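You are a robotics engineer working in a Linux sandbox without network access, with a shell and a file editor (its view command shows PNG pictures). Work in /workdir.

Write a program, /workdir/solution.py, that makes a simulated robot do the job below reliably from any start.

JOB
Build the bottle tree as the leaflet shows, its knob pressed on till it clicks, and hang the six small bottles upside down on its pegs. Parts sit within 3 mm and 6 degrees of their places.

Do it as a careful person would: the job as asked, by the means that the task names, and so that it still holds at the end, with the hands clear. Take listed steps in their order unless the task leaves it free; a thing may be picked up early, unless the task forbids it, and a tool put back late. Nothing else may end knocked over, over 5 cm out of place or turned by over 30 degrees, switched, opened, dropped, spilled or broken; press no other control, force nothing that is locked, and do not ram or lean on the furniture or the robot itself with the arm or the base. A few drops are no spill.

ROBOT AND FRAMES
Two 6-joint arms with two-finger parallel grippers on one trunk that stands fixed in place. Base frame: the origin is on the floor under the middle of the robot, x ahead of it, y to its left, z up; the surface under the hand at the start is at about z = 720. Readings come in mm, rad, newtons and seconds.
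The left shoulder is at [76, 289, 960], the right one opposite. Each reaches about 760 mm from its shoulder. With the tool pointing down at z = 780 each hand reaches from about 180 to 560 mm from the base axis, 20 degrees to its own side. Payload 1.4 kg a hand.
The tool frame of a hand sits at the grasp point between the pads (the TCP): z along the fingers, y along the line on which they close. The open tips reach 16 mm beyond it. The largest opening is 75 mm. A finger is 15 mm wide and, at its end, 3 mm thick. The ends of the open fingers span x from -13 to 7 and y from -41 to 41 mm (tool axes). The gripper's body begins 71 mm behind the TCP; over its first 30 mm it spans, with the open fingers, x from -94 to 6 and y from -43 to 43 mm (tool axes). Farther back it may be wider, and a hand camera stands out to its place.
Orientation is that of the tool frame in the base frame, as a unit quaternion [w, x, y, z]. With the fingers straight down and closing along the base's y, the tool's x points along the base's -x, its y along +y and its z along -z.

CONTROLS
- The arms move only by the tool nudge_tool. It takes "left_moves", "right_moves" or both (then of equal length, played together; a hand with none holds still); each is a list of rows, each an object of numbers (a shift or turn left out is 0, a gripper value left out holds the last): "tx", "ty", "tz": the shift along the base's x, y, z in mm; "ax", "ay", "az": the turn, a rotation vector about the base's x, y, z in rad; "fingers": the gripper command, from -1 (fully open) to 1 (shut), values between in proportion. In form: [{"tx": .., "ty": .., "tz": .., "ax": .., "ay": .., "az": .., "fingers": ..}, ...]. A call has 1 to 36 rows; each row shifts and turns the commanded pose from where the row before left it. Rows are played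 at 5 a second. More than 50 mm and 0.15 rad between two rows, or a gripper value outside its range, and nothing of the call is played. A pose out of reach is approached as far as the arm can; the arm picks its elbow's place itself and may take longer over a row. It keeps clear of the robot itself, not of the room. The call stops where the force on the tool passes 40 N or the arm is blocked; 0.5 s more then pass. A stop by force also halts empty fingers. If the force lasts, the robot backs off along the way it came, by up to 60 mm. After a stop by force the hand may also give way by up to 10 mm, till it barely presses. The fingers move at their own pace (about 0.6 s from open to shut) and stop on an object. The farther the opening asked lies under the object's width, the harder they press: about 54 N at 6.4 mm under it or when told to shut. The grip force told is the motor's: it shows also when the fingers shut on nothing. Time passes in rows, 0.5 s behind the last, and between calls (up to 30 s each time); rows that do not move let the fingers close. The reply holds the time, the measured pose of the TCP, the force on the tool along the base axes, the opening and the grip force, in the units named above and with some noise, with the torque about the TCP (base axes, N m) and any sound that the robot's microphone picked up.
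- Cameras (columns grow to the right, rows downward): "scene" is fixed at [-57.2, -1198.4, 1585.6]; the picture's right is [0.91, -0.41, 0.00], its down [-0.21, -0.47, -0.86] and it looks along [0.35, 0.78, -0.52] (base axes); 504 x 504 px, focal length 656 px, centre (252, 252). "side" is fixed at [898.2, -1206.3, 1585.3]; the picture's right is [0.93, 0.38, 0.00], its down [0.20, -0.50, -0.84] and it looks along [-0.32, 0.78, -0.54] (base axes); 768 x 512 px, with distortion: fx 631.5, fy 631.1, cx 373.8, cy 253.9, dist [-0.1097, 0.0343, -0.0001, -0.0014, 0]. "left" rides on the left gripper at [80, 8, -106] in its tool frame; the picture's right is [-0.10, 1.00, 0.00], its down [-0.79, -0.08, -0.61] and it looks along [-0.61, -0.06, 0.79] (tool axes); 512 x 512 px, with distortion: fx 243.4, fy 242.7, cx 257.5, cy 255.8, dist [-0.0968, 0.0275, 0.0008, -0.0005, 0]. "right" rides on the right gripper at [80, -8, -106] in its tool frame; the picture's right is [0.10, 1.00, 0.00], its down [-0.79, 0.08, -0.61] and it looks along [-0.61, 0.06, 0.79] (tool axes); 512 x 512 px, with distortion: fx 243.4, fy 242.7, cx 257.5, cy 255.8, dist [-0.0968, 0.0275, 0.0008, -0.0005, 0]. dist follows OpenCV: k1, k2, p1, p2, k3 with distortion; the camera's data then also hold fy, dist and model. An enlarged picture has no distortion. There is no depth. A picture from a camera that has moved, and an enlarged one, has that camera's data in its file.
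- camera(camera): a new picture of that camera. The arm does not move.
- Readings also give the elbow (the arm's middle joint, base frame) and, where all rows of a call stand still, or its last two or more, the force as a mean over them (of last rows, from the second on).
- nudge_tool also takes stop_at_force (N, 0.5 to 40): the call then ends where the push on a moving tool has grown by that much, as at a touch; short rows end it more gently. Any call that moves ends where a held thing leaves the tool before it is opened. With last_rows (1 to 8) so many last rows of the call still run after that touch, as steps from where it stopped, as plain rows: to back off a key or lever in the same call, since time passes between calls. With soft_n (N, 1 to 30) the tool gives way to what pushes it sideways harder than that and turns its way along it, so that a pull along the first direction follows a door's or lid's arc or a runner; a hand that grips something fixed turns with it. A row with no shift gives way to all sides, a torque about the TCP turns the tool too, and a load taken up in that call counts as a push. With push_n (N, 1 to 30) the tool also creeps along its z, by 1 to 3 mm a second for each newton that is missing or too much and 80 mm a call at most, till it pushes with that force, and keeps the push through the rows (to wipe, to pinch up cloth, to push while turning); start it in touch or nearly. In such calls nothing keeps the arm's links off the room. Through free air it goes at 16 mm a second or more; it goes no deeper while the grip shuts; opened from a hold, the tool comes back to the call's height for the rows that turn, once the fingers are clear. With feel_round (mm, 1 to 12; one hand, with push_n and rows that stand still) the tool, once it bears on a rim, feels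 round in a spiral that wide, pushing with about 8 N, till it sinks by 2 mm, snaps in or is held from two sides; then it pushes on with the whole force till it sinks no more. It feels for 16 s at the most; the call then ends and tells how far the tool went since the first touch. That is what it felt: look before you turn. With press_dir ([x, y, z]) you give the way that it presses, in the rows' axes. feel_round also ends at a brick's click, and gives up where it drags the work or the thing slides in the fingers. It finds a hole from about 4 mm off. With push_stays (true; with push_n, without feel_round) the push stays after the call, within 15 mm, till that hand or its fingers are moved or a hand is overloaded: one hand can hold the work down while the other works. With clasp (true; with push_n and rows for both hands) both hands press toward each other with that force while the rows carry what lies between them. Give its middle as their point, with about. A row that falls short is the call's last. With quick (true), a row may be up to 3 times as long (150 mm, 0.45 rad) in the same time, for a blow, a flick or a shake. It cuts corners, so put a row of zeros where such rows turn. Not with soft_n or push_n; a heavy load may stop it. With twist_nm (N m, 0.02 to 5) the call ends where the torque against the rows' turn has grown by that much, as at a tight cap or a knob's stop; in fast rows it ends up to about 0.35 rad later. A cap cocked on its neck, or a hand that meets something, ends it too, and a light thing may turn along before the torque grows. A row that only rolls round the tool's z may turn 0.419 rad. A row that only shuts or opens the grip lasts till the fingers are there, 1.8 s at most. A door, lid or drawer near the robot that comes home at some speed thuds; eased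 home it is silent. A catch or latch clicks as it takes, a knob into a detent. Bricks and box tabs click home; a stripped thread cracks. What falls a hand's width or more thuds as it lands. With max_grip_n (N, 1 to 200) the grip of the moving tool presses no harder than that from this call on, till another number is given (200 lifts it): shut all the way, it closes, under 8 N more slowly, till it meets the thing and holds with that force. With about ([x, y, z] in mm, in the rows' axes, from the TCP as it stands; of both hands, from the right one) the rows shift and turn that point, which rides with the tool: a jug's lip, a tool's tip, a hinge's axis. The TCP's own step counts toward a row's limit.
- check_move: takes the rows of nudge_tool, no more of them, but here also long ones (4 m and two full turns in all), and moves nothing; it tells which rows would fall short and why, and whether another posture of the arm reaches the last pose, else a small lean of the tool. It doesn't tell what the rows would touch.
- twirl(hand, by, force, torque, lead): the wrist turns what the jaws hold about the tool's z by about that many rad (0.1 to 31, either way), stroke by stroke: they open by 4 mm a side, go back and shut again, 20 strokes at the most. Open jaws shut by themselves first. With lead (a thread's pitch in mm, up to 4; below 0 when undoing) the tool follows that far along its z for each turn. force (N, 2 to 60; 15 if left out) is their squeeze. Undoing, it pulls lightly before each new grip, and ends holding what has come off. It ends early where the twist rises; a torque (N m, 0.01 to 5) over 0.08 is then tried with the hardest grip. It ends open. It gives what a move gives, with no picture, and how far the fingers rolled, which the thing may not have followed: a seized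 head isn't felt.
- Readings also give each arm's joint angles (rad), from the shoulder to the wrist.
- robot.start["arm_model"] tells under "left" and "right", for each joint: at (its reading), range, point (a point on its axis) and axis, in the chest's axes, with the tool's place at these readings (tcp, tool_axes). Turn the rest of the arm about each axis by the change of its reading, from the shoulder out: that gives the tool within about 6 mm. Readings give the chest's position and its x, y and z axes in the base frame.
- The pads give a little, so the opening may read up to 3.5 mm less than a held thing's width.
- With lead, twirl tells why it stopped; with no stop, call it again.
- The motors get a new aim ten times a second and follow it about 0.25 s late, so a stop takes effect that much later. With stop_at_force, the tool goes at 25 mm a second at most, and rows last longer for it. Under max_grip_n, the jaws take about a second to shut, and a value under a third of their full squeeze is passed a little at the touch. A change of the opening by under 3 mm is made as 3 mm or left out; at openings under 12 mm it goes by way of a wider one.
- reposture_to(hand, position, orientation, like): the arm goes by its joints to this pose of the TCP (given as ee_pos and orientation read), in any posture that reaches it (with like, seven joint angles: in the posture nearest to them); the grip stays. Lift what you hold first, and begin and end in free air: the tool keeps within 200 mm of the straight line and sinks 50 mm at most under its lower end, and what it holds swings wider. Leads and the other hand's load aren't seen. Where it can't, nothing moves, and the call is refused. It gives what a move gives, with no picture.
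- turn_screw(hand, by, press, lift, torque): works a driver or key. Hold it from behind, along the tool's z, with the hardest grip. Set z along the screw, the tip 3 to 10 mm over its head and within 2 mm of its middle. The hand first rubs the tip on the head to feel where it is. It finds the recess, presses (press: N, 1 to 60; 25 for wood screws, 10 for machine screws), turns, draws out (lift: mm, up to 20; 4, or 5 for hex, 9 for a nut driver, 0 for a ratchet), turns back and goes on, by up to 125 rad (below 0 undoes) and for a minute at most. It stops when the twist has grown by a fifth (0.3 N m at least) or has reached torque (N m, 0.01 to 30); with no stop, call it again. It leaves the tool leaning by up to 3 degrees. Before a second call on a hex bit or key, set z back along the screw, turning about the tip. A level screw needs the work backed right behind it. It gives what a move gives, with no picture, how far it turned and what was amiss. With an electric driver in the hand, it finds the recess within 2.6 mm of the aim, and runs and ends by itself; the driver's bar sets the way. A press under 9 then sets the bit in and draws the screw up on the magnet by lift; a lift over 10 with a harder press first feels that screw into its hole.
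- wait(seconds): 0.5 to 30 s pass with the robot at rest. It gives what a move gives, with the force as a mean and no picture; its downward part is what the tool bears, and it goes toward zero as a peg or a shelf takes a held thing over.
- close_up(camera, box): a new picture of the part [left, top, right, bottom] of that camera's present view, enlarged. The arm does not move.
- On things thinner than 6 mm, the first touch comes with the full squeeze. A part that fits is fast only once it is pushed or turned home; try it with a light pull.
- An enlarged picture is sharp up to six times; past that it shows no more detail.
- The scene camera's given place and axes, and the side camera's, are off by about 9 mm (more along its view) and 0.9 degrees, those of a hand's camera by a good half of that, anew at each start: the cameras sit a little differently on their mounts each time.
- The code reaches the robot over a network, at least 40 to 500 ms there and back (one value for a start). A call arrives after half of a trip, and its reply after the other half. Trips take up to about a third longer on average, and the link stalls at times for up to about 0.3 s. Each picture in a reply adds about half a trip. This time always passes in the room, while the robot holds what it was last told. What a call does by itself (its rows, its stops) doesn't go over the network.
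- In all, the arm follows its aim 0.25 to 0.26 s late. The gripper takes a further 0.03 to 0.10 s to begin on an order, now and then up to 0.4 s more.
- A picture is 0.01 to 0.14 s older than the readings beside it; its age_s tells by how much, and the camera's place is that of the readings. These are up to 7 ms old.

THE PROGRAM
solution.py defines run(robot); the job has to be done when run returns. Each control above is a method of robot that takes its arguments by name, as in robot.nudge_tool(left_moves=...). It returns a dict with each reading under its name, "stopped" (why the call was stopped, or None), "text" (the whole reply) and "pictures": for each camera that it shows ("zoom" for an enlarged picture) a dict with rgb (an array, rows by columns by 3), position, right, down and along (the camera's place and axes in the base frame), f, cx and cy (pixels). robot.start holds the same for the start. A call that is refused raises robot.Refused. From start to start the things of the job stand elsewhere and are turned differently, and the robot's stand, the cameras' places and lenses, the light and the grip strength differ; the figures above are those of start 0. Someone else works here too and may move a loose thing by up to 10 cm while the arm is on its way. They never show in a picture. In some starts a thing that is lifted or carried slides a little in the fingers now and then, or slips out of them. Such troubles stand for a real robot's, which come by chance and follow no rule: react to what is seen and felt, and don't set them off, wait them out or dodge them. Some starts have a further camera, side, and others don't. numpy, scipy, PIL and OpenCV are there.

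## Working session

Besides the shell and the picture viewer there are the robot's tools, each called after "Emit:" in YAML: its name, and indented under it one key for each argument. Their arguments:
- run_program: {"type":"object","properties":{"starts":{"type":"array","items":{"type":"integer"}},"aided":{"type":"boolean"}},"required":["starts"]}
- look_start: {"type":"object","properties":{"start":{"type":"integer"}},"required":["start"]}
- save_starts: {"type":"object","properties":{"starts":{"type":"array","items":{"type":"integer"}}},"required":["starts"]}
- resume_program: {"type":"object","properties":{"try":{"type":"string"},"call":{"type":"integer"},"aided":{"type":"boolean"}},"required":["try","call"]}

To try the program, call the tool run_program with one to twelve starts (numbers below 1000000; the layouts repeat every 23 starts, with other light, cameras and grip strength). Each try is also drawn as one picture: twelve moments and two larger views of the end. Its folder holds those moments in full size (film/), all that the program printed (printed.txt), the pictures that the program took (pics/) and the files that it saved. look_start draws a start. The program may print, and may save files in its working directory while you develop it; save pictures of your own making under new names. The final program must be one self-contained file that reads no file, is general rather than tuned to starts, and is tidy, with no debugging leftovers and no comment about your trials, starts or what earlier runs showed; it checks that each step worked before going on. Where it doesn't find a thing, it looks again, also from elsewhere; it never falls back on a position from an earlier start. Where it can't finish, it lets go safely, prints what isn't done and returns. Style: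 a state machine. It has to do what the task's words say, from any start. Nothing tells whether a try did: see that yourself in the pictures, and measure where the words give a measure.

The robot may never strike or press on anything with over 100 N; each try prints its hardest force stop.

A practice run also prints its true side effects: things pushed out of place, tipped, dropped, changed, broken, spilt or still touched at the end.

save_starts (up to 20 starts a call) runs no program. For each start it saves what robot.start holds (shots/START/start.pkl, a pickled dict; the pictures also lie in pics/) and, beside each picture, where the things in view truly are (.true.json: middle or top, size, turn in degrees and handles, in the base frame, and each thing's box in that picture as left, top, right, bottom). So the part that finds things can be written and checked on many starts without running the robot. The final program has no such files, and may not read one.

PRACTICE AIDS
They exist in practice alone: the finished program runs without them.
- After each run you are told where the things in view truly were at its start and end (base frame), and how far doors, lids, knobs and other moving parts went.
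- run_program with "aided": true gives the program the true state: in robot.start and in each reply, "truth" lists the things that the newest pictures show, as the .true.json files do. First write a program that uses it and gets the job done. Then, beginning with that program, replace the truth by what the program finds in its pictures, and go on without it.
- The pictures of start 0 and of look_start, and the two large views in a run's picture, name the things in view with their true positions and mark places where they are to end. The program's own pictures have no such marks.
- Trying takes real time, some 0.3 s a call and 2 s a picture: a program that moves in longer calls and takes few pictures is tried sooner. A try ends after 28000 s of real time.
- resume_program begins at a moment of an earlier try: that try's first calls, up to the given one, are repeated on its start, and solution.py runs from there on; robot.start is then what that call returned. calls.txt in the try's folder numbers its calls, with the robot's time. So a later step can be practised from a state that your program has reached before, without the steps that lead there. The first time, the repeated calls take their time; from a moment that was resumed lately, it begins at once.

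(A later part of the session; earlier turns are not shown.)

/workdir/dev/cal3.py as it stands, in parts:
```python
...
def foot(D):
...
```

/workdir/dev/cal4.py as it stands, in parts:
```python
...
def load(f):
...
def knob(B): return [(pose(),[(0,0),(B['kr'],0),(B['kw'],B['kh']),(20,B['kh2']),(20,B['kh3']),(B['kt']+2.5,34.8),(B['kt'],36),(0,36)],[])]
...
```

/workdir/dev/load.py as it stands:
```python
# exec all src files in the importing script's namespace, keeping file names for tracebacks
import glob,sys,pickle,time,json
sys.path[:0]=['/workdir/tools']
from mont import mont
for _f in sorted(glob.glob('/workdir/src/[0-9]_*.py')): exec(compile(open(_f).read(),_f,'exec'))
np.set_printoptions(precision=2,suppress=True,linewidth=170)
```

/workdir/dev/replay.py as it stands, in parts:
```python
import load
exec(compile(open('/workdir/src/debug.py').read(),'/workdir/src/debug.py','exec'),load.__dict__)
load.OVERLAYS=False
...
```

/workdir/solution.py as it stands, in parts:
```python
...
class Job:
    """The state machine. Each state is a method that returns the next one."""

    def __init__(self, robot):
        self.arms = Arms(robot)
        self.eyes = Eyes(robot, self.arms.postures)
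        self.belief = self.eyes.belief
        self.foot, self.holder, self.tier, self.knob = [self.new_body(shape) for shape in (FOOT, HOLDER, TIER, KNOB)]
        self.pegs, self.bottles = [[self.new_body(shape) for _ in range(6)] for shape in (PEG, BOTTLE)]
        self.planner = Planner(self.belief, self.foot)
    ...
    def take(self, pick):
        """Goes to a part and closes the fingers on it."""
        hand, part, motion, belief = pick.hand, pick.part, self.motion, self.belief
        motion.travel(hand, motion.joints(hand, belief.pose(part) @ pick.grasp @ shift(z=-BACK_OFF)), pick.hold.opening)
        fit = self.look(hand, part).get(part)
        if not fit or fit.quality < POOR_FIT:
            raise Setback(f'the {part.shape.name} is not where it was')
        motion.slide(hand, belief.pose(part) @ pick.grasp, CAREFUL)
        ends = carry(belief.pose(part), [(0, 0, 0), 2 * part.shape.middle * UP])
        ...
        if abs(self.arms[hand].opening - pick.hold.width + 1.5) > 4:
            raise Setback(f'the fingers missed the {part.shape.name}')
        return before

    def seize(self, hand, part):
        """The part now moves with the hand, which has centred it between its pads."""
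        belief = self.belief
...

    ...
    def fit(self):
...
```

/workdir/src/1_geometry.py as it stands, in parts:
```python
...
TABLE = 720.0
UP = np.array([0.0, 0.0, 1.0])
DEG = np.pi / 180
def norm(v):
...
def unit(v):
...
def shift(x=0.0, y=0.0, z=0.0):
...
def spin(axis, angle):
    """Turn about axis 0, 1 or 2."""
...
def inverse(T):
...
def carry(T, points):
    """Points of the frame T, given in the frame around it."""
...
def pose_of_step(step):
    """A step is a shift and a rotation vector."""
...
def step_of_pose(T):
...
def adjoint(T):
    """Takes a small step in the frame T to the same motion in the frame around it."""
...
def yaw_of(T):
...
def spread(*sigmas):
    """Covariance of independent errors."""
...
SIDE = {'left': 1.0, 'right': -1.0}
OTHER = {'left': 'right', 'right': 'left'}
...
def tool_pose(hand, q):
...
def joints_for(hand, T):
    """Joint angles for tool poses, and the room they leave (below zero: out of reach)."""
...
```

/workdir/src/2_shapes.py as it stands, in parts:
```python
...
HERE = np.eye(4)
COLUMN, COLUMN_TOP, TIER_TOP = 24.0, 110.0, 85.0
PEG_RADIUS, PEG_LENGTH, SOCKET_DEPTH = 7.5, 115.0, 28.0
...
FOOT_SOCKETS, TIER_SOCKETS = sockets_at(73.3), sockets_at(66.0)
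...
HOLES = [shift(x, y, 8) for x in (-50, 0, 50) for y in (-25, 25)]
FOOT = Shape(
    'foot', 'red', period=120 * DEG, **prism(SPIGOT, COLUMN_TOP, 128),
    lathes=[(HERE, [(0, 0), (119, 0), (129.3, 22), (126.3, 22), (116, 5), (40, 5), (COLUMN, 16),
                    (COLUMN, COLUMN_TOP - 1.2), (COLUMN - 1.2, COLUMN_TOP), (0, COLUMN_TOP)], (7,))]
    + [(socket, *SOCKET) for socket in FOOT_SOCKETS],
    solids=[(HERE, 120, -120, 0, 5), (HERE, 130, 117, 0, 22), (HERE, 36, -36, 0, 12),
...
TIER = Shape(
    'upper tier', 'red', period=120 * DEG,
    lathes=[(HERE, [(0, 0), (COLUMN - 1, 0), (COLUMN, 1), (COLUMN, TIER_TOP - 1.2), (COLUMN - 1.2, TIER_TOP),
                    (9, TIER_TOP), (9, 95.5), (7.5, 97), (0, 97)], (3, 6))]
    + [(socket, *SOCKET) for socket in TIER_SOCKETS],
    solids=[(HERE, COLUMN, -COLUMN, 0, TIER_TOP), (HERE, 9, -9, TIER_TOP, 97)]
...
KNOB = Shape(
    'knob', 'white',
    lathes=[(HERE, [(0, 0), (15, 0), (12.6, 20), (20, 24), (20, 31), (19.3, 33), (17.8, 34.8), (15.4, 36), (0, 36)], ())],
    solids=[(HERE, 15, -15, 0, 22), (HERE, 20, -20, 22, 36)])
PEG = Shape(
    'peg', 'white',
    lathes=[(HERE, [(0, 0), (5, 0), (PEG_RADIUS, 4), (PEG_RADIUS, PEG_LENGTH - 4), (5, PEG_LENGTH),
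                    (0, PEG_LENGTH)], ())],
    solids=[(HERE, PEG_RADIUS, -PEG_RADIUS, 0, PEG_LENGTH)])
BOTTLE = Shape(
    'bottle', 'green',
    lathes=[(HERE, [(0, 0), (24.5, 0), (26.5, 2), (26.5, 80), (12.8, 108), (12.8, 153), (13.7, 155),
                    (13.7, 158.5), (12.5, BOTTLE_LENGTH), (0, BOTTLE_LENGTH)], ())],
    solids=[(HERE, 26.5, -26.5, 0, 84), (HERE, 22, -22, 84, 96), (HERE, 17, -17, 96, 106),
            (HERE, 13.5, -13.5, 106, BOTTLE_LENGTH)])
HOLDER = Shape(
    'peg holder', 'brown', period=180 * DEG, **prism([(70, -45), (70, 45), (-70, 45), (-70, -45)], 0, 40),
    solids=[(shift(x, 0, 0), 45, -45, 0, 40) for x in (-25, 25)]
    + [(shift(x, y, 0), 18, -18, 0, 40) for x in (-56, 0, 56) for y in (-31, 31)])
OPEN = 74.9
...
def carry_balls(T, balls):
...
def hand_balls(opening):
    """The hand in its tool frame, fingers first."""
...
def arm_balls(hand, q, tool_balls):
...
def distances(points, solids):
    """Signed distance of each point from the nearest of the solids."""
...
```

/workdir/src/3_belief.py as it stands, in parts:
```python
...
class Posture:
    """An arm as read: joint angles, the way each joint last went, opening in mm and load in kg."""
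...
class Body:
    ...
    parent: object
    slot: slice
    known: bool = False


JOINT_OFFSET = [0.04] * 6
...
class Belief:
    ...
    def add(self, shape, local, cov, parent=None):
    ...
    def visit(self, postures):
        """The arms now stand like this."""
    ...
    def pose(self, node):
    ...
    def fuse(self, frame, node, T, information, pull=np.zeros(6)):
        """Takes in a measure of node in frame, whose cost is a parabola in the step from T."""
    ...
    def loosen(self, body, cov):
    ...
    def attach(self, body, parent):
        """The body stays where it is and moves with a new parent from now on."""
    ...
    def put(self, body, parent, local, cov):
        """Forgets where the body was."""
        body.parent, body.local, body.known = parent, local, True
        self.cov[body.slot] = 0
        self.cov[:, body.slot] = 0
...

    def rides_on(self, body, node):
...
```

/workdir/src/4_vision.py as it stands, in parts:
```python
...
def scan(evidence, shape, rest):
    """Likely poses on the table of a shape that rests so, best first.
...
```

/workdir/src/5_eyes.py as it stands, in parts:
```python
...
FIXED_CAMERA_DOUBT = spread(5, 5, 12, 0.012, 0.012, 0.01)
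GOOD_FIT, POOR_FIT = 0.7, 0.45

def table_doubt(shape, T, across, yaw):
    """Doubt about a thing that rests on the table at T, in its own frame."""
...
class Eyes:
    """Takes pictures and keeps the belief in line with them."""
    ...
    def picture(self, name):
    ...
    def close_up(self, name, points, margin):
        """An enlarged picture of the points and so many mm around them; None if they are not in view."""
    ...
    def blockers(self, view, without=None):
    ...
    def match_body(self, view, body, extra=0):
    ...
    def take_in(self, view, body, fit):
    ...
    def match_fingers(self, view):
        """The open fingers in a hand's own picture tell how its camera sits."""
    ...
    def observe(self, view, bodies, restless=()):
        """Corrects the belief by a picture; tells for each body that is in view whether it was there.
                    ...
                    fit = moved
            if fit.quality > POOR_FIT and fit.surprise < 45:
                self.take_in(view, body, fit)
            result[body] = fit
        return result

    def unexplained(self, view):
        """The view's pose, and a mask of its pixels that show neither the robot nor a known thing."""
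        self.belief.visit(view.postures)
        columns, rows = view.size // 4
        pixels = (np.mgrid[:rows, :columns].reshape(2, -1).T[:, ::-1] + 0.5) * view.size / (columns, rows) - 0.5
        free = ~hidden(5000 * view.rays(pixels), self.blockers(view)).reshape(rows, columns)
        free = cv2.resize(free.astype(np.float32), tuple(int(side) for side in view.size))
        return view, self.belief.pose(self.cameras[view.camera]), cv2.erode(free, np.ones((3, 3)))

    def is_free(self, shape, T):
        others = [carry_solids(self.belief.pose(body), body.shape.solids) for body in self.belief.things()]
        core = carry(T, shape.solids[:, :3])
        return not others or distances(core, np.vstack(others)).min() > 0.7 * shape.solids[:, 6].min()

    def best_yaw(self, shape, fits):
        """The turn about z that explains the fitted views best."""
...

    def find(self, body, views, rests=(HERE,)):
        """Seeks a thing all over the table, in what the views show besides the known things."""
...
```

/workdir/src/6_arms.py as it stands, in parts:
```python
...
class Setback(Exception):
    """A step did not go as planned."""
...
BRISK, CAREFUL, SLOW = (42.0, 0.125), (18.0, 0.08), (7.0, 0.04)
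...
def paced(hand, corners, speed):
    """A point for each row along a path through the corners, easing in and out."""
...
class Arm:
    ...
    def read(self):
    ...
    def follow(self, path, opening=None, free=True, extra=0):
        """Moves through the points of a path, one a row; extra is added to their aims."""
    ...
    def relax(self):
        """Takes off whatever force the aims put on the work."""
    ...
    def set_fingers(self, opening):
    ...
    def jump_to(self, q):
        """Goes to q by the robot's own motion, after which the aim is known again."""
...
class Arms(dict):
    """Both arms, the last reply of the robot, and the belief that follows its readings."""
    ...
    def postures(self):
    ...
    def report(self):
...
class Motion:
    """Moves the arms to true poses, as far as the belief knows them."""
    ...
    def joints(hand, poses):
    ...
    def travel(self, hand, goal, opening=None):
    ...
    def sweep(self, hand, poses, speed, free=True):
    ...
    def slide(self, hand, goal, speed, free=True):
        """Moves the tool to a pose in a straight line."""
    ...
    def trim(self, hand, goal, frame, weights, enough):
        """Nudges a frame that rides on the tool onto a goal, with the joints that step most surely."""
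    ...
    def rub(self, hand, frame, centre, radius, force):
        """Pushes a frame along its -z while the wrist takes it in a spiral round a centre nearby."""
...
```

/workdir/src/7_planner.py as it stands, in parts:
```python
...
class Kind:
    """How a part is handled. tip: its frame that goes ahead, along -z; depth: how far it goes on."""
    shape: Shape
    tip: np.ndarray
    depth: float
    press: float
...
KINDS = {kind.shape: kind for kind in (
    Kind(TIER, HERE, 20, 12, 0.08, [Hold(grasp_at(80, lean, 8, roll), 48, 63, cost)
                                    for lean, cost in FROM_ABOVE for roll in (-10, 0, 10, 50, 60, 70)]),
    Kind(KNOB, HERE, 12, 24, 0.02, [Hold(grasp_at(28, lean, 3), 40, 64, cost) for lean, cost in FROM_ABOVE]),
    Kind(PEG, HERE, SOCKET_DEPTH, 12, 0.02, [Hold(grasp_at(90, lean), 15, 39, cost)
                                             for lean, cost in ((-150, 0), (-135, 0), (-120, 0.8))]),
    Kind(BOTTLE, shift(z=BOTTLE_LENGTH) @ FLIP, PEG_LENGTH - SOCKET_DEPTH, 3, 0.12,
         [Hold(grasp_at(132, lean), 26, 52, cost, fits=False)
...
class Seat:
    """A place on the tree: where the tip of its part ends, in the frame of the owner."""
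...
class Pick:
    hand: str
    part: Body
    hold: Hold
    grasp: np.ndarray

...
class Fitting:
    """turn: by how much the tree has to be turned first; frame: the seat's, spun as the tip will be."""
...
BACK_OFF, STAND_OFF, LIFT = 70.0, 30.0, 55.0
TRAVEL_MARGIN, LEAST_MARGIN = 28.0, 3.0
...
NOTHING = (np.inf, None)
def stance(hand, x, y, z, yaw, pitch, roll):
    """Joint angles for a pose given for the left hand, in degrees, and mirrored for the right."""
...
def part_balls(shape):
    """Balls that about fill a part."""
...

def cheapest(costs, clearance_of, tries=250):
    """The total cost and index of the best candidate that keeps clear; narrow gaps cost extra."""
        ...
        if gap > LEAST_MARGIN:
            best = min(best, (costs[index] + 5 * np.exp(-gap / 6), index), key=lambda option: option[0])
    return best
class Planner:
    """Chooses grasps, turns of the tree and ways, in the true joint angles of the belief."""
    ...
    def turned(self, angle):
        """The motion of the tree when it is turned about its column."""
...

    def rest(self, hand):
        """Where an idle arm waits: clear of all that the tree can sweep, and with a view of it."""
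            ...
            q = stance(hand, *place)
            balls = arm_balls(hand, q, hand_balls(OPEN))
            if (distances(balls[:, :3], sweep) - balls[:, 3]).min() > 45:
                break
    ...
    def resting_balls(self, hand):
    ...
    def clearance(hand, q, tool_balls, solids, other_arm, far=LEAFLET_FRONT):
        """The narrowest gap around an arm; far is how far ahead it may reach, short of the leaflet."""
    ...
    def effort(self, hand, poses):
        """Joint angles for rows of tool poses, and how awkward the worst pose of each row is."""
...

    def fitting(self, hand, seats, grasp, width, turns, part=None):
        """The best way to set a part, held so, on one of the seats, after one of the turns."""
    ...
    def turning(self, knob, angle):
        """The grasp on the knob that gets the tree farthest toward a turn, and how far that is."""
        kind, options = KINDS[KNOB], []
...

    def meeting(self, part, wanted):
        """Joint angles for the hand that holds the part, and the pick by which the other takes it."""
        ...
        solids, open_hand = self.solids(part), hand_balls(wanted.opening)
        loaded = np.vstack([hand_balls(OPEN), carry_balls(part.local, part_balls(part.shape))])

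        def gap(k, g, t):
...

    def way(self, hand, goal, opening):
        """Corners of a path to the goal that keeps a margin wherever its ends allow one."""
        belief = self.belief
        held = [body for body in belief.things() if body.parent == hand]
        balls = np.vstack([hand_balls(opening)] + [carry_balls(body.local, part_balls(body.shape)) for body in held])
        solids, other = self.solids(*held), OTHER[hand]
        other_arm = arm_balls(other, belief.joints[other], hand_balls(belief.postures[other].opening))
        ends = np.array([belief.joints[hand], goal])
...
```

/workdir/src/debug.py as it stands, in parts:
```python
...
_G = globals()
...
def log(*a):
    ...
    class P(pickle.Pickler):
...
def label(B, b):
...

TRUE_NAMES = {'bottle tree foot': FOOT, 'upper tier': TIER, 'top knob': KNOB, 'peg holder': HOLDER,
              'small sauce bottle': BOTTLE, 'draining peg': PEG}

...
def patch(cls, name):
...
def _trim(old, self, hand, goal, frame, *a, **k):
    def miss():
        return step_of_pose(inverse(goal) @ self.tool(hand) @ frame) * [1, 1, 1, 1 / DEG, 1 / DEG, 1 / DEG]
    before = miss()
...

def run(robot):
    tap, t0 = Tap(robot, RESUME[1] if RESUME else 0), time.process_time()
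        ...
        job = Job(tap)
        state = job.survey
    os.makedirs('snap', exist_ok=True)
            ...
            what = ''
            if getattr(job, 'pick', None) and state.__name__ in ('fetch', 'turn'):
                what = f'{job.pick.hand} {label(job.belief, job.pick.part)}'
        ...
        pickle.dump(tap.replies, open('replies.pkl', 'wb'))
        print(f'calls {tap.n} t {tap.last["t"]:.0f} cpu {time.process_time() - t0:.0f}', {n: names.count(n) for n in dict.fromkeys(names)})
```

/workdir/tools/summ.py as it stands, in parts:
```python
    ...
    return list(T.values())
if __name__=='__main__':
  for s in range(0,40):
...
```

View /workdir/start0/pics/000_side.png

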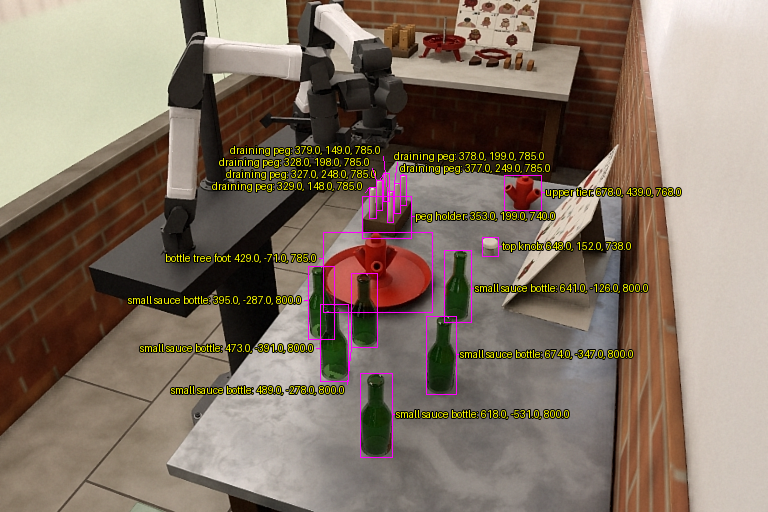

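```bash
cd /workdir && cp -r src /workdir/tmp/src_before_rewrite && python - <<'EOF'
import re
p='src/3_belief.py';s=open(p).read()
s=s.replace('''    slot: slice
    known: bool = False
''','''    slot: slice
    known: bool = False
    misses: int = 0
''')
s=s.replace('''        body.parent, body.local, body.known = parent, local, True
''','''        body.parent, body.local, body.known, body.misses = parent, local, True, 0
''')
s+='''
    def riders(self, node):
        return [body for body in self.things() if self.rides_on(body, node)]

    def held(self, hand):
        return next((body for body in self.things() if body.parent == hand), None)
'''
open(p,'w').write(s)

p='src/5_eyes.py';s=open(p).read()
s=s.replace("GOOD_FIT, POOR_FIT = 0.7, 0.45","GOOD_FIT, POOR_FIT, NO_FIT = 0.7, 0.45, 0.3")
old=s[s.index("            if fit.quality > POOR_FIT and fit.surprise < 45:"):s.index("    def unexplained")]
s=s.replace(old,'''            if fit.quality > POOR_FIT and fit.surprise < 45:
                self.take_in(view, body, fit)
                body.misses = 0
            elif fit.weight > 25 and (fit.quality < NO_FIT or body.shape is not PEG):
                body.misses += 1
            result[body] = fit
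        self.arms.report()
        return result

    def look(self, camera, *restless):
        """A whole picture, in which the loose things and these may have moved."""
        things = self.belief.things()
        return self.observe(self.picture(camera), things,
                            [*restless, *(body for body in things if body.parent is None)])

    def look_closely(self, camera, points, margin, bodies, restless=()):
        return self.observe(self.close_up(camera, points, margin), bodies, restless)

''')
old=s[s.index("    def find(self"):]
s=s.replace(old,'''    def fits(self, body, views):
        return [(view, fit, self.blockers(view, body)) for view in views if (fit := self.match_body(view, body))]

    @staticmethod
    def agreement(fits):
        """Quality and colour of the fits in several views, taken together."""
        weights = np.array([min(fit.weight, 60) for _, fit, _ in fits] + [8])
        return weights @ ([(fit.quality, fit.colour) for _, fit, _ in fits] + [(0, 0)]) / weights.sum()

    def confirm(self, body, views):
        """Whether the views show a thing where it is believed to be."""
        for view in views:
            self.observe(view, [body], [body] if body.parent is None else ())
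        quality, colour = self.agreement(self.fits(body, views))
        self.arms.report()
        return quality > (NO_FIT if body.shape is PEG else POOR_FIT) and colour > 0.3

    def find(self, body, views, rests=(HERE,)):
        """Seeks a thing all over the table, in what the views show besides the known things."""
        belief, shape = self.belief, body.shape
        riders = [rider for rider in belief.riders(body) if rider is not body]
        before = body.parent, body.local, body.known
        for absent in (body, *riders):
            absent.known = False
        evidence = [self.unexplained(view) for view in views]
        places = sorted((place for rest in rests for place in scan(evidence, shape, rest)[:8]),
                        key=lambda place: -place[0])
        found = any(self.try_place(body, T, views) for _, T in places[:10])
        for rider in riders:
            rider.known = True
        if not found:
            body.parent, body.local, body.known = before
        elif riders:
            self.settle_turn(body, riders, views)
        self.arms.report()
        return found

    def try_place(self, body, T, views):
        shape = body.shape
        if not self.is_free(shape, T):
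            return False
        doubt = table_doubt(shape, T, 12 if shape is FOOT else 5, 0.1)
        self.belief.put(body, None, T, doubt)
        fits = self.fits(body, views)
        quality, colour = self.agreement(fits)
        body.known = quality > 0.55 and colour > 0.4
        if body.known:
            if shape in (FOOT, TIER) and T[2, 2] > 0.99:
                self.belief.put(body, None, T @ spin(2, self.best_yaw(shape, fits)), doubt)
            for view in views:
                self.observe(view, [body])
        return body.known

    def settle_turn(self, body, riders, views):
        """Of the turns in which a thing looks the same, takes the one that fits what it carries."""
        start, scores = body.local, {}
        for turn in np.arange(0, 2 * np.pi - 0.01, body.shape.period):
            body.local = start @ spin(2, turn)
            scores[turn] = sum(self.agreement(self.fits(rider, views))[0] for rider in riders)
        T = start @ spin(2, max(scores, key=scores.get))
        self.belief.put(body, None, T, table_doubt(body.shape, T, 3, 0.03))
        for view in views:
            self.observe(view, [body])
''')
open(p,'w').write(s)

p='src/7_planner.py';s=open(p).read()
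s=s.replace('''    """How a part is handled. tip: its frame that goes ahead, along -z; depth: how far it goes on."""''',
'''    """How a part is handled.

    tip: its frame that goes ahead, along -z; depth: how far it goes on; press: the most N for that.
    """''')
s=s.replace("Kind(TIER, HERE, 20, 12,","Kind(TIER, HERE, 20, 15,").replace("Kind(KNOB, HERE, 12, 24,","Kind(KNOB, HERE, 12, 33,").replace("PEG_LENGTH - SOCKET_DEPTH, 3, 0.12","PEG_LENGTH - SOCKET_DEPTH, 4, 0.12")
s=s.replace('''    hand: str
    seat: Seat
    turn: float''','''    hand: str
    hold: Hold
    seat: Seat
    turn: float''')
s=s.replace('''def cheapest(costs, clearance_of, tries=250):''','''def least(options):
    return min(options, key=lambda option: option[0], default=NOTHING)


def cheapest(costs, clearance_of, tries=600):''')
s=s.replace('''            best = min(best, (costs[index] + 5 * np.exp(-gap / 6), index), key=lambda option: option[0])''',
'''            best = least([best, (costs[index] + 5 * np.exp(-gap / 6), index)])''')
s=s.replace('''    def rest(self, hand):''','''    def loaded_hand(self, hand, opening):
        part = self.belief.held(hand)
        return np.vstack([hand_balls(opening), *([carry_balls(part.local, part_balls(part.shape))] if part else [])])

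    def rest(self, hand):''')
s=s.replace('''            balls = arm_balls(hand, q, hand_balls(OPEN))
            if (distances''','''            balls = arm_balls(hand, q, self.loaded_hand(hand, OPEN))
            if (distances''')
old=s[s.index("    def fitting(self"):s.index("    def meeting(self")]
s=s.replace(old,'''    def picks(self, parts):
        """For each hand and hold the best pick, with its cost; the best of all comes first."""
        found = [self.pick(hand, parts, hold) for hand in SIDE for hold in KINDS[parts[0].shape].holds if hold.picks]
        return sorted((option for option in found if option[1]), key=lambda option: option[0])

    def fitting(self, hand, hold, grasp, part, seats, turns):
        """The best way to set a part, held so, on one of the seats, after one of the turns."""
        kind = seats[0].kind
        frames = np.array([seat.frame @ kind.spins for seat in seats])
        owners = np.array([self.belief.pose(seat.owner) for seat in seats])
        tips = self.turned(turns)[:, None, None] @ (owners[:, None] @ frames)
        tip_to_tool = inverse(kind.tip) @ grasp
        outs = shift(z=np.array([kind.depth + STAND_OFF, kind.depth, kind.depth / 2, 0, 0]))
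        backs = shift(z=-BACK_OFF * np.array([0, 0, 0, 0, 1]))
        q, costs = self.effort(hand, tips[..., None, :, :] @ (outs @ tip_to_tool @ backs))
        costs += ((turns != 0) * (6 if part.parent in SIDE else 2.5) + 1.2 * np.abs(turns))[:, None, None]
        balls, other_arm = hand_balls(hold.opening), self.resting_balls(OTHER[hand])
        entry, eye = inverse(tip_to_tool)[:3, 3], np.array([80, 0, -106])
        sight = np.c_[eye + np.outer(np.linspace(0.2, 0.75, 8), entry - eye), np.full(8, -4)]
        solids = {}

        def gap(t, k, s):
            if t not in solids:
                solids[t] = self.solids(part, turn=turns[t])
            return min(self.clearance(hand, q[t, k, s], balls, solids[t], other_arm).min(),
                       self.clearance(hand, q[t, k, s, 1], np.vstack([balls, sight]), solids[t], other_arm))

        cost, index = cheapest(costs, gap)
        return (cost, Fitting(hand, hold, seats[index[1]], turns[index[0]], frames[index[1:]])) if index else NOTHING

    def route(self, picks, seats, turns):
        """The easiest pick and fitting that go together, directly or by a hand-over, if there are any."""
        options = {}
        for cost, pick in picks:
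            ways = [(pick.hand, pick.hold, pick.grasp)]
            if not pick.hold.fits:
                cost += 3
                ways = [(OTHER[pick.hand], hold, hold.grasp) for hold in seats[0].kind.holds if hold.fits]
            for hand, hold, grasp in ways:
                if (hand, hold) not in options and cost < least(options.values())[0]:
                    more, fitting = self.fitting(hand, hold, grasp, pick.part, seats, turns)
                    options[hand, hold] = cost + more + hold.cost, (pick, fitting)
        cost, plan = least(options.values())
        return plan if cost < np.inf else (picks[0][1], None)

    def turning(self, tier, angle):
        """The grasp on the tier that gets the tree farthest toward a turn, and how far that is."""
        kind, options = KINDS[TIER], []
        strokes = angle * np.array([1, 0.75, 0.5, 0.34, 0.2])
        turns = strokes[:, None] * np.linspace(0, 1, 6)
        grasps = np.array([spun @ hold.grasp for hold in kind.holds for spun in kind.spins])
        holds = np.repeat(kind.holds, len(kind.spins))
        tools = self.turned(turns)[:, None] @ (self.belief.pose(tier) @ grasps)[:, None]
        tools = np.concatenate([tools, tools[:, :, [0, 0, 5, 5]] @ shift(z=-BACK_OFF * np.array([1, 0.5, 0.5, 1]))], 2)
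        balls, solids = hand_balls(holds[0].opening), {}
        for hand in [hand for hand in SIDE if not self.belief.held(hand)]:
            other_arm = self.resting_balls(OTHER[hand])
            q, costs = self.effort(hand, tools)
            costs += np.array([hold.cost for hold in holds]) + 5 * (angle / strokes)[:, None]

            def gap(k, g):
                gaps = []
                for step, poses in ((0, [0, 6, 7]), (2, [2]), (3, [3]), (5, [5, 8, 9])):
                    if (k, step) not in solids:
                        solids[k, step] = self.solids(turn=turns[k, step])
                    gaps.append(self.clearance(hand, q[k, g, poses], balls, solids[k, step], other_arm).min())
                    if gaps[-1] < LEAST_MARGIN:
                        break
                return min(gaps)

            cost, index = cheapest(costs, gap)
            if index:
                options.append((cost, (Pick(hand, tier, holds[index[1]], grasps[index[1]]), strokes[index[0]])))
        if not options:
            raise Setback('there is no way to turn the tree')
        return least(options)[1]

    def free_spot(self, part, opening):
        """A pose on the table for a part in a hand, well clear of other things and in reach of both hands."""
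        hand, kind, count = part.parent, KINDS[part.shape], 300
        spots = shift(*self.random.uniform((370, -330), (600, 330), (count, 2)).T, TABLE)
        solids = self.solids(part)
        spots = spots[distances(spots[:, :3, 3] + 15 * UP, solids) > 75]
        places = spots[:, None] @ kind.spins
        tools = (places @ inverse(part.local))[:, :, None]
        tools = np.concatenate([tools, tools @ shift(z=-BACK_OFF), shift(z=LIFT) @ tools], 2)
        q, costs = self.effort(hand, tools)
        costs += self.effort(OTHER[hand], tools)[1].min(1, keepdims=True).clip(max=20)
        balls, other_arm = hand_balls(opening), self.resting_balls(OTHER[hand])
        index = cheapest(costs, lambda k, s: self.clearance(hand, q[k, s], balls, solids, other_arm).min())[1]
        if index is None:
            raise Setback(f'there is no room to put the {part.shape.name} down')
        return places[index]

''')
s=s.replace('''        loaded = np.vstack([hand_balls(OPEN), carry_balls(part.local, part_balls(part.shape))])
''','''        loaded = self.loaded_hand(giver, OPEN)
''')
s=s.replace('''        held = [body for body in belief.things() if body.parent == hand]
        balls = np.vstack([hand_balls(opening)] + [carry_balls(body.local, part_balls(body.shape)) for body in held])
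        solids, other = self.solids(*held), OTHER[hand]
''','''        balls, solids, other = self.loaded_hand(hand, opening), self.solids(belief.held(hand)), OTHER[hand]
''')
open(p,'w').write(s)
EOF
cat > src/8_job.py <<'EOF'
# ------------------------------------------------------------------------------------------ job

FIRST_LOOKOUTS = [(270, 190, 1060, -30, 78, 0), (330, 250, 1030, -45, 45, -30), (350, 350, 1050, 10, 68, 0)]
MORE_LOOKOUTS = [(430, 200, 1100, -10, 70, 0), (420, 450, 1050, 25, 60, 0), (300, 420, 1030, 45, 80, 0)]
ENTRY_GAP, ENTRY_FORCE = 4.0, 4.5
HOME, NEARLY_HOME = 1.0, 2.2
PATIENCE, MOST_TURNS = 10, 8


class Job:
    """The state machine. Each state is a method that returns the next one."""

    def __init__(self, robot):
        self.arms = Arms(robot)
        self.belief = self.arms.belief
        self.eyes = Eyes(robot, self.arms)
        self.foot, self.holder, self.tier = [self.new_body(shape) for shape in (FOOT, HOLDER, TIER)]
        self.bottles = [self.new_body(BOTTLE) for _ in range(6)]
        self.knob = self.new_body(KNOB)
        self.pegs = [self.new_body(PEG) for _ in HOLES]
        self.planner = Planner(self.belief, self.foot)
        self.motion = Motion(self.arms, self.planner)
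        self.steps = {'the upper tier': [Seat(KINDS[TIER], self.foot, shift(z=COLUMN_TOP) @ spin(2, 60 * DEG))],
                      'the knob': [Seat(KINDS[KNOB], self.tier, shift(z=TIER_TOP))]}
        for name, shape, depth in (('pegs', PEG, SOCKET_DEPTH), ('bottles', BOTTLE, 0)):
            for level, owner, sockets in (('lower', self.foot, FOOT_SOCKETS), ('upper', self.tier, TIER_SOCKETS)):
                self.steps[f'the {level} {name}'] = [Seat(KINDS[shape], owner, socket @ shift(z=-depth))
                                                     for socket in sockets]
        self.sought = [self.foot, self.holder, self.tier, *self.bottles, self.knob]
        self.views, self.ways_out, self.setbacks, self.turns = [], {}, [], 0
        self.pick = self.fitting = None

    def new_body(self, shape):
        return self.belief.add(shape, HERE, np.eye(6))

    def run(self):
        state = self.begin
        while state:
            state = self.step(state)

    def step(self, state):
        try:
            return state()
        except Setback as setback:
            self.setbacks.append(str(setback))
            return self.recover if len(self.setbacks) < PATIENCE else self.give_up

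    # What the states share.

    @property
    def part(self):
        return self.pick.part

    @property
    def seats(self):
        return [seat for step in self.steps.values() for seat in step]

    def lineage(self, body):
        return self.lineage(body.parent) + [body] if isinstance(body, Body) else []

    def doubt(self, *bodies):
        """These things, and what they stand on, have to be looked for."""
        doubted = {*self.sought, *(link for body in bodies for link in self.lineage(body))}
        self.sought = [body for body in self.belief.bodies if body in doubted]

    def expect(self, fits, body):
        """Makes sure that a picture showed a thing in its place."""
        if body not in fits or fits[body].quality < (NO_FIT if body.shape is PEG else POOR_FIT):
            self.doubt(body)
            raise Setback(f'the {body.shape.name} is not where it was')

    def take(self, pick):
        """Goes to a part and closes the fingers on it."""
        hand, part, motion, belief = pick.hand, pick.part, self.motion, self.belief

        def tool_at(back):
            return belief.pose(part) @ pick.grasp @ shift(z=-np.asarray(back, float))

        motion.travel(hand, motion.joints(hand, tool_at(BACK_OFF)), pick.hold.opening)
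        self.expect(self.eyes.look(hand, part), part)
        if norm((inverse(tool_at(BACK_OFF)) @ belief.pose(hand))[:3, 3]) > 22:
            raise Setback(f'the {part.shape.name} has moved')
        self.ways_out[hand] = tool_at(BACK_OFF), pick.hold.opening
        motion.sweep(hand, tool_at([50, 25, 0]), CAREFUL)
        ends = carry(belief.pose(part), [(0, 0, 0), 2 * part.shape.middle * UP])
        fits = self.eyes.look_closely(hand, ends, part.shape.solids[0, 6] + 10, self.lineage(part))
        if part in fits:
            self.expect(fits, part)
        motion.trim(hand, tool_at(0), HERE, np.array([0.5, 1, 0.5, 30, 15, 30]), 1.5)
        self.arms[hand].set_fingers(0)
        if abs(self.arms[hand].opening - pick.hold.width + 1) > 4:
            self.doubt(part)
            raise Setback(f'the fingers missed the {part.shape.name}')

    def seize(self, pick):
        """The part now moves with the hand, which has centred it between its pads."""
        belief, hand, part = self.belief, pick.hand, pick.part
        self.pick = pick
        belief.attach(part, hand)
        self.arms[hand].load = KINDS[part.shape].mass
        to_tool = adjoint(inverse(part.local))
        belief.loosen(part, to_tool @ spread(0.7, 2, 0.7, 0.04, 0.015, 0.04) @ to_tool.T)
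        axis = part.local[:3, 2]
        level = unit(axis * (1, 0, 1))
        T = pose_of_step(np.r_[0, 0, 0, np.cross(axis, level)]) @ part.local
        T[1, 3] = 0
        rows = np.array([[0, 1 / 0.4, 0, 0, 0, 0], [0, 0, 0, *np.cross(level, (0, 1, 0)) / 0.01]]) @ adjoint(T)
        belief.fuse(hand, part, T, rows.T @ rows)

    def leave(self, hand):
        """Takes a hand out of a narrow place by its way out, which may begin with opening."""
        goal, opening = self.ways_out[hand]
        if opening:
            self.arms[hand].load = 0.0
            self.arms[hand].relax()
            self.arms[hand].set_fingers(opening)
        del self.ways_out[hand]
        self.motion.slide(hand, goal, CAREFUL, free=False)

    def let_go(self, hand, opening):
        self.ways_out[hand] = self.belief.pose(hand) @ shift(z=-BACK_OFF), opening
        self.leave(hand)

    def seat_at(self, out):
        """Where the tip of the part belongs when it is so far out of its seat."""
        return self.belief.pose(self.fitting.seat.owner) @ self.fitting.frame @ shift(z=out)

    def tip(self):
        return self.part.local @ self.fitting.seat.kind.tip

    def tool_at(self, out):
        return self.seat_at(out) @ inverse(self.tip())

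    def miss(self):
        """The step from the seat to the tip of the part."""
        return step_of_pose(inverse(self.seat_at(0)) @ self.belief.pose(self.part.parent) @ self.tip())

    def look_at_entry(self, *cameras):
        points = carry(self.seat_at(self.fitting.seat.kind.depth), np.outer((-30, 45), UP))
        bodies = dict.fromkeys(self.belief.riders(self.foot) + [self.part])
        for camera in cameras:
            self.eyes.look_closely(camera, points, 25, bodies)

    def jostled(self):
        """The tree stands loose, and gives way to what is set on it."""
        self.belief.loosen(self.foot, table_doubt(FOOT, self.foot.local, 1.5, 0.02))

    def clicked(self):
        return self.knob.parent in SIDE and 'snap' in self.arms.heard

    def undone(self):
        return [name for name, step in self.steps.items() if not all(seat.part for seat in step)]

    # The states that find things.

    def begin(self):
        """Gathers pictures from high over the table."""
        for lookout in FIRST_LOOKOUTS:
            for hand, arm in self.arms.items():
                if arm.aim_known:
                    self.views.append(self.eyes.picture(hand))
                    arm.follow(paced(hand, [arm.q, stance(hand, *lookout)], BRISK))
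                else:
                    arm.jump_to(stance(hand, *lookout))
        for view in self.views[:2]:
            self.eyes.match_fingers(view)
        return self.survey

    def survey(self):
        """Seeks what is missing, from one place after another."""
        eyes, views = self.eyes, self.views
        self.views = []
        for lookout in (None, *MORE_LOOKOUTS, *FIRST_LOOKOUTS):
            hands = [hand for hand in SIDE if lookout is None or self.go_to_lookout(hand, lookout)]
            views = [eyes.picture(camera) for camera in eyes.fixed] + [
                view for view in views if view.camera in SIDE] + [eyes.picture(hand) for hand in hands]
            self.sought = [body for body in self.sought if not self.locate(body, views)]
            if not self.sought:
                break
        for body in self.sought:
            self.lose(body)
        self.sought = []
        return self.choose

    def go_to_lookout(self, hand, lookout):
        q = stance(hand, *lookout)
        if self.belief.held(hand) or not self.planner.is_roomy(hand, q):
            return False
        self.motion.travel(hand, q)
        return True

    def locate(self, body, views):
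        if body.parent in SIDE or (body.known and self.eyes.confirm(body, views)):
            body.misses = 0
            return True
        new = not body.known
        if not self.eyes.find(body, views):
            return False
        self.unseat(body)
        if body is self.holder and new:
            for peg, hole in zip(self.pegs, HOLES):
                self.belief.put(peg, body, hole, spread(0.3, 0.3, 0.3, 0.005, 0.005, 0.001))
        return True

    def unseat(self, body):
        for seat in self.seats:
            if seat.part is body:
                seat.part = None

    def lose(self, body):
        self.unseat(body)
        body.known, body.parent = False, None

    # The states that do the work.

    def choose(self):
        """Decides what comes next, in the order of the leaflet."""
        belief, planner = self.belief, self.planner
        in_hand = self.pick and self.part.parent in SIDE
        if not in_hand:
            self.eyes.look(self.eyes.fixed[0])
        self.doubt(*(body for body in belief.things() if body.misses > 1 and body.parent not in SIDE))
        if self.sought:
            return self.survey
        if not self.undone():
            return self.inspect
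        seats = [seat for seat in self.steps[self.undone()[0]] if not seat.part]
        shape, tree = seats[0].kind.shape, belief.riders(self.foot)
        parts = [body for body in belief.things(shape) if body not in tree]
        if in_hand and self.part not in parts:
            return self.put_down
        if not parts or not self.foot.known:
            self.doubt(*(body for body in belief.bodies if body.shape and not body.known))
            raise Setback(f'the {(shape if self.foot.known else FOOT).name} is not to be seen')
        picks = [(0, replace(self.pick, grasp=inverse(self.part.local)))] if in_hand else planner.picks(parts)
        if not picks:
            raise Setback(f'neither hand can take the {shape.name}')
        may_turn = self.tier in tree and self.turns < MOST_TURNS
        self.pick, self.fitting = planner.route(picks, seats, np.arange(-180, 181, 15) * DEG if may_turn else np.zeros(1))
        if self.fitting and self.fitting.turn:
            return self.turn
        if not in_hand:
            return self.fetch
        if not self.fitting:
            return self.put_down
        return self.approach if self.fitting.hand == self.pick.hand else self.hand_over

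    def turn(self):
        """Turns the tree by its tier, to bring a seat within reach."""
        belief, motion = self.belief, self.motion
        self.turns += 1
        if self.part.parent in SIDE:
            motion.park(self.part.parent)
        pick, angle = self.planner.turning(self.tier, self.fitting.turn)
        hand = pick.hand
        motion.park(OTHER[hand])
        self.take(pick)
        before = belief.pose(hand)
        try:
            poses = shift(z=-2) @ self.planner.turned(angle * np.linspace(0.1, 1, 10)) @ before
            motion.sweep(hand, poses, (18.0, 0.1), free=False)
            self.arms[hand].relax()
        finally:
            moved = belief.pose(hand) @ inverse(before)
            middle = carry(moved @ belief.pose(self.tier), TIER_TOP * UP)
            self.foot.local = shift(*middle[:2], TABLE) @ spin(2, yaw_of(self.foot.local) + yaw_of(moved))
            belief.loosen(self.foot, table_doubt(FOOT, self.foot.local, 3, 0.06))
            self.ways_out[hand] = belief.pose(hand) @ shift(z=-BACK_OFF), pick.hold.opening
        self.leave(hand)
        self.expect(self.eyes.look(hand), self.foot)
        return self.choose

    def fetch(self):
        hand = self.pick.hand
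        self.motion.park(OTHER[hand])
        self.take(self.pick)
        self.seize(self.pick)
        self.ways_out[hand] = shift(z=LIFT) @ self.belief.pose(hand), None
        self.leave(hand)
        return self.choose

    def hand_over(self):
        """A bottle is taken by its neck but hung by its body, so it changes hands."""
        giver, opening = self.pick.hand, self.pick.hold.opening
        q, pick = self.planner.meeting(self.part, self.fitting.hold)
        self.motion.park(pick.hand)
        self.motion.travel(giver, q)
        self.take(pick)
        self.seize(pick)
        del self.ways_out[pick.hand]
        self.let_go(giver, opening)
        return self.choose

    def approach(self):
        """Brings the part just before its seat, and in line with it."""
        hand, kind, motion = self.pick.hand, self.fitting.seat.kind, self.motion
        motion.park(OTHER[hand])
        motion.travel(hand, motion.joints(hand, self.tool_at(kind.depth + STAND_OFF)))
        fits = self.eyes.look(hand, self.part)
        self.expect(fits, self.foot)
        self.expect(fits, self.part)
        if norm(self.miss()[:2]) > 25:
            raise Setback(f'the tree or the {kind.shape.name} has moved')
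        self.ways_out[hand] = self.tool_at(kind.depth + STAND_OFF), None
        motion.slide(hand, self.tool_at(kind.depth + 10), SLOW)
        self.look_at_entry(OTHER[hand], *self.eyes.fixed, hand)
        weights = np.array([1, 1, 0.25, 35, 35, 25 if kind.shape.period else 5])
        for _ in range(2):
            motion.trim(hand, self.seat_at(kind.depth + ENTRY_GAP), self.tip(), weights, 0.9)
            self.look_at_entry(hand)
            if norm(self.miss()[:2]) < 1.2:
                break
        return self.enter

    def enter(self):
        """Gets the part started; where it bears on the rim, rubs it round till it sinks."""
        hand, kind, motion = self.pick.hand, self.fitting.seat.kind, self.motion
        motion.slide(hand, self.tool_at(kind.depth - 6), SLOW, free=False)
        for radius in (2, 3, 3.5, None):
            self.jostled()
            self.look_at_entry(hand)
            miss = self.miss()
            if norm(miss[:2]) > 6:
                break
            if miss[2] < kind.depth - 3.5:
                return self.insert
            if radius:
                centre = -(inverse(self.belief.pose(hand) @ self.tip()) @ self.seat_at(0))[:2, :2] @ miss[:2]
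                motion.rub(hand, self.tip(), centre, radius, ENTRY_FORCE)
        raise Setback(f'the {kind.shape.name} does not go onto its seat')

    def insert(self):
        """Feeds the part along its seat, and presses it home ever harder where it stops short."""
        hand, kind, motion = self.pick.hand, self.fitting.seat.kind, self.motion
        self.arms.heard = ''
        while (out := self.miss()[2]) > HOME:
            stride = min(out + 2, 45)
            motion.slide(hand, shift(*-stride * self.seat_at(0)[:3, 2]) @ self.belief.pose(hand),
                         SLOW if stride < 30 else CAREFUL, free=False)
            if stride < 45 or out - self.miss()[2] < stride / 2:
                break
        for share in (0.35, 0.65, 1.0):
            if self.clicked():
                break
            before = self.miss()[2]
            motion.rub(hand, self.tip(), (0, 0), 1.2 * (before > NEARLY_HOME + 1), share * kind.press)
            self.arms[hand].relax()
            self.jostled()
            if self.part is not self.knob:
                if self.miss()[2] > HOME:
                    self.look_at_entry(hand)
                if self.miss()[2] < NEARLY_HOME:
                    return self.release
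        if not self.clicked():
            raise Setback(f'the {kind.shape.name} does not go home')
        return self.release

    def release(self):
        seat, part = self.fitting.seat, self.part
        play = 0.06 if part.shape is BOTTLE else 0.004
        self.pick.grasp = inverse(self.seat_at(0) @ inverse(seat.kind.tip)) @ self.belief.pose(self.pick.hand)
        to_part = adjoint(seat.kind.tip)
        self.belief.put(part, seat.owner, self.fitting.frame @ inverse(seat.kind.tip),
                        to_part @ spread(25 * play, 25 * play, 3, play, play, 0.01) @ to_part.T)
        self.jostled()
        seat.part = part
        self.let_go(self.pick.hand, self.pick.hold.opening)
        return self.check

    def check(self):
        """Sees that the part sits home by itself."""
        hand, part = self.pick.hand, self.part
        self.eyes.look(hand)
        ends = carry(self.belief.pose(part), [(0, 0, 0), 2 * part.shape.middle * UP])
        for camera in (OTHER[hand], hand):
            fits = self.eyes.look_closely(camera, ends, 35, self.belief.riders(self.foot))
        self.expect(fits, part)
        if self.miss()[2] > NEARLY_HOME and part is not self.knob:
            return self.regrip
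        self.setbacks, self.turns = [], 0
        return self.choose

    def regrip(self):
        self.setbacks.append(f'the {self.part.shape.name} stands proud of its seat')
        if len(self.setbacks) >= PATIENCE:
            self.unseat(self.part)
            return self.give_up
        self.take(self.pick)
        self.unseat(self.part)
        self.seize(self.pick)
        self.ways_out[self.pick.hand] = self.tool_at(self.fitting.seat.kind.depth + STAND_OFF), None
        return self.insert

    def put_down(self):
        """Stands the part on the table, where either hand can take it anew."""
        self.setbacks.append(f'the {self.part.shape.name} cannot be brought to its place')
        self.set_down()
        self.expect(self.eyes.look(self.pick.hand), self.part)
        return self.choose if len(self.setbacks) < PATIENCE else self.give_up

    def set_down(self):
        hand, part, motion = self.pick.hand, self.part, self.motion
        motion.park(OTHER[hand])
        place = self.planner.free_spot(part, self.pick.hold.opening)
        tool = place @ inverse(part.local)
        motion.travel(hand, motion.joints(hand, shift(z=LIFT) @ tool))
        self.eyes.look(hand, part)
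        self.ways_out[hand] = self.belief.pose(hand), None
        motion.slide(hand, shift(z=-2) @ place @ inverse(part.local), SLOW, free=False)
        self.belief.put(part, None, place, table_doubt(part.shape, place, 4, 0.05))
        self.let_go(hand, self.pick.hold.opening)

    # The states that end a setback, or the job.

    def recover(self):
        """Sees what the hands still hold, and gets them into the open."""
        for hand, arm in self.arms.items():
            if not arm.aim_known:
                arm.jump_to(arm.q)
            part = self.belief.held(hand)
            if part and arm.opening < self.pick.hold.width - 8:
                arm.load = 0.0
                self.lose(part)
                self.doubt(part, self.foot)
        if self.clicked():
            return self.release
        for hand in list(self.ways_out):
            self.leave(hand)
        return self.choose

    def inspect(self):
        """A last look from all sides, with the hands clear."""
        for hand in SIDE:
            self.motion.park(hand)
        views = [self.eyes.picture(camera) for camera in self.eyes.cameras]
        self.doubt(*(seat.part for seat in self.seats
                     if seat.part.shape is not PEG and not self.eyes.confirm(seat.part, views)))
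        if self.sought:
            raise Setback('a part is no longer on the tree')
        print('The bottle tree is built and the six bottles hang on it.')

    def give_up(self):
        for hand in SIDE:
            try:
                if self.belief.held(hand):
                    self.set_down()
                self.motion.park(hand)
            except Setback as setback:
                self.setbacks.append(str(setback))
        print(f'Not done: {", ".join(self.undone())}; {self.setbacks[-1]}.')


def run(robot):
    Job(robot).run()
EOF
python - <<'EOF'
p='/workdir/src/7_planner.py';s=open(p).read()
s=s.replace('''    def way(self, hand, goal, opening):''','''    def other_arm(self, hand):
        other = OTHER[hand]
        return arm_balls(other, self.belief.joints[other], hand_balls(self.belief.postures[other].opening))

    def is_roomy(self, hand, q):
        return self.clearance(hand, q, hand_balls(OPEN), self.solids(), self.other_arm(hand)) > TRAVEL_MARGIN

    def way(self, hand, goal, opening):''')
s=s.replace('''        balls, solids, other = self.loaded_hand(hand, opening), self.solids(belief.held(hand)), OTHER[hand]
        other_arm = arm_balls(other, belief.joints[other], hand_balls(belief.postures[other].opening))
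''','''        balls, solids, other_arm = self.loaded_hand(hand, opening), self.solids(belief.held(hand)), self.other_arm(hand)
''')
open(p,'w').write(s)
p='/workdir/src/debug.py';s=open(p).read()
s=s.replace("self.tool(hand) @ frame) *","self.belief.pose(hand) @ frame) *").replace("state = job.survey","state = job.begin")
s=s.replace('''def run(robot):''','''@patch(Job, 'miss')
def _miss(old, self):
    m = old(self)
    text = str(m * [1, 1, 1, 1 / DEG, 1 / DEG, 1 / DEG])
    if text != _G.get('_last_miss'):
        effect = self.belief.doubt(self.fitting.seat.owner, self.part)
        to_tip = adjoint(inverse(self.fitting.seat.kind.tip))
        log('  miss', text, 'sd', np.sqrt(np.diag(to_tip @ effect @ to_tip.T))[:3])
    _G['_last_miss'] = text
    return m


@patch(Motion, 'rub')
def _rub(old, self, hand, frame, centre, radius, force):
    log(f'  rub c{np.array(centre)} r{radius} F{force:.1f}')
    return old(self, hand, frame, centre, radius, force)


@patch(Eyes, 'confirm')
def _confirm(old, self, body, views):
    ok = old(self, body, views)
    log('  confirm', label(self.belief, body), ok)
    return ok


@patch(Setback, '__init__')
def _setback(old, self, text):
    old(self, text)
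    log('  !! SETBACK', text)
    SETBACKS.append(text)


SETBACKS = []


def run(robot):''')
s=s.replace('''{n: names.count(n) for n in dict.fromkeys(names)})''','''{n: names.count(n) for n in ('survey', 'turn', 'fetch', 'enter', 'regrip', 'put_down', 'check')},
              [text[:48] for text in SETBACKS[:8]])''')
s=s.replace("state.__name__ in ('fetch', 'turn')","state.__name__ in ('fetch', 'approach')")
open(p,'w').write(s)
EOF
cat > dev/t_plan.py <<'EOF'
from load import *
from summ import things
def layout(s):
    T=things(s);g=lambda n:[t for t in T if t['name']==n];P=lambda t,y=0:shift(*t['centre'][:2],720)@spin(2,(t['yaw']+y)*DEG)
    t=g('upper tier')[0]
    return dict(foot=P(g('bottle tree foot')[0],30),holder=P(g('peg holder')[0]),bottles=[P(t) for t in g('small sauce bottle')],tier=P(t,-30),knob=P(g('top knob')[0]))
class Rb:
    start=pickle.load(open('/workdir/shots/0/start.pkl','rb'))
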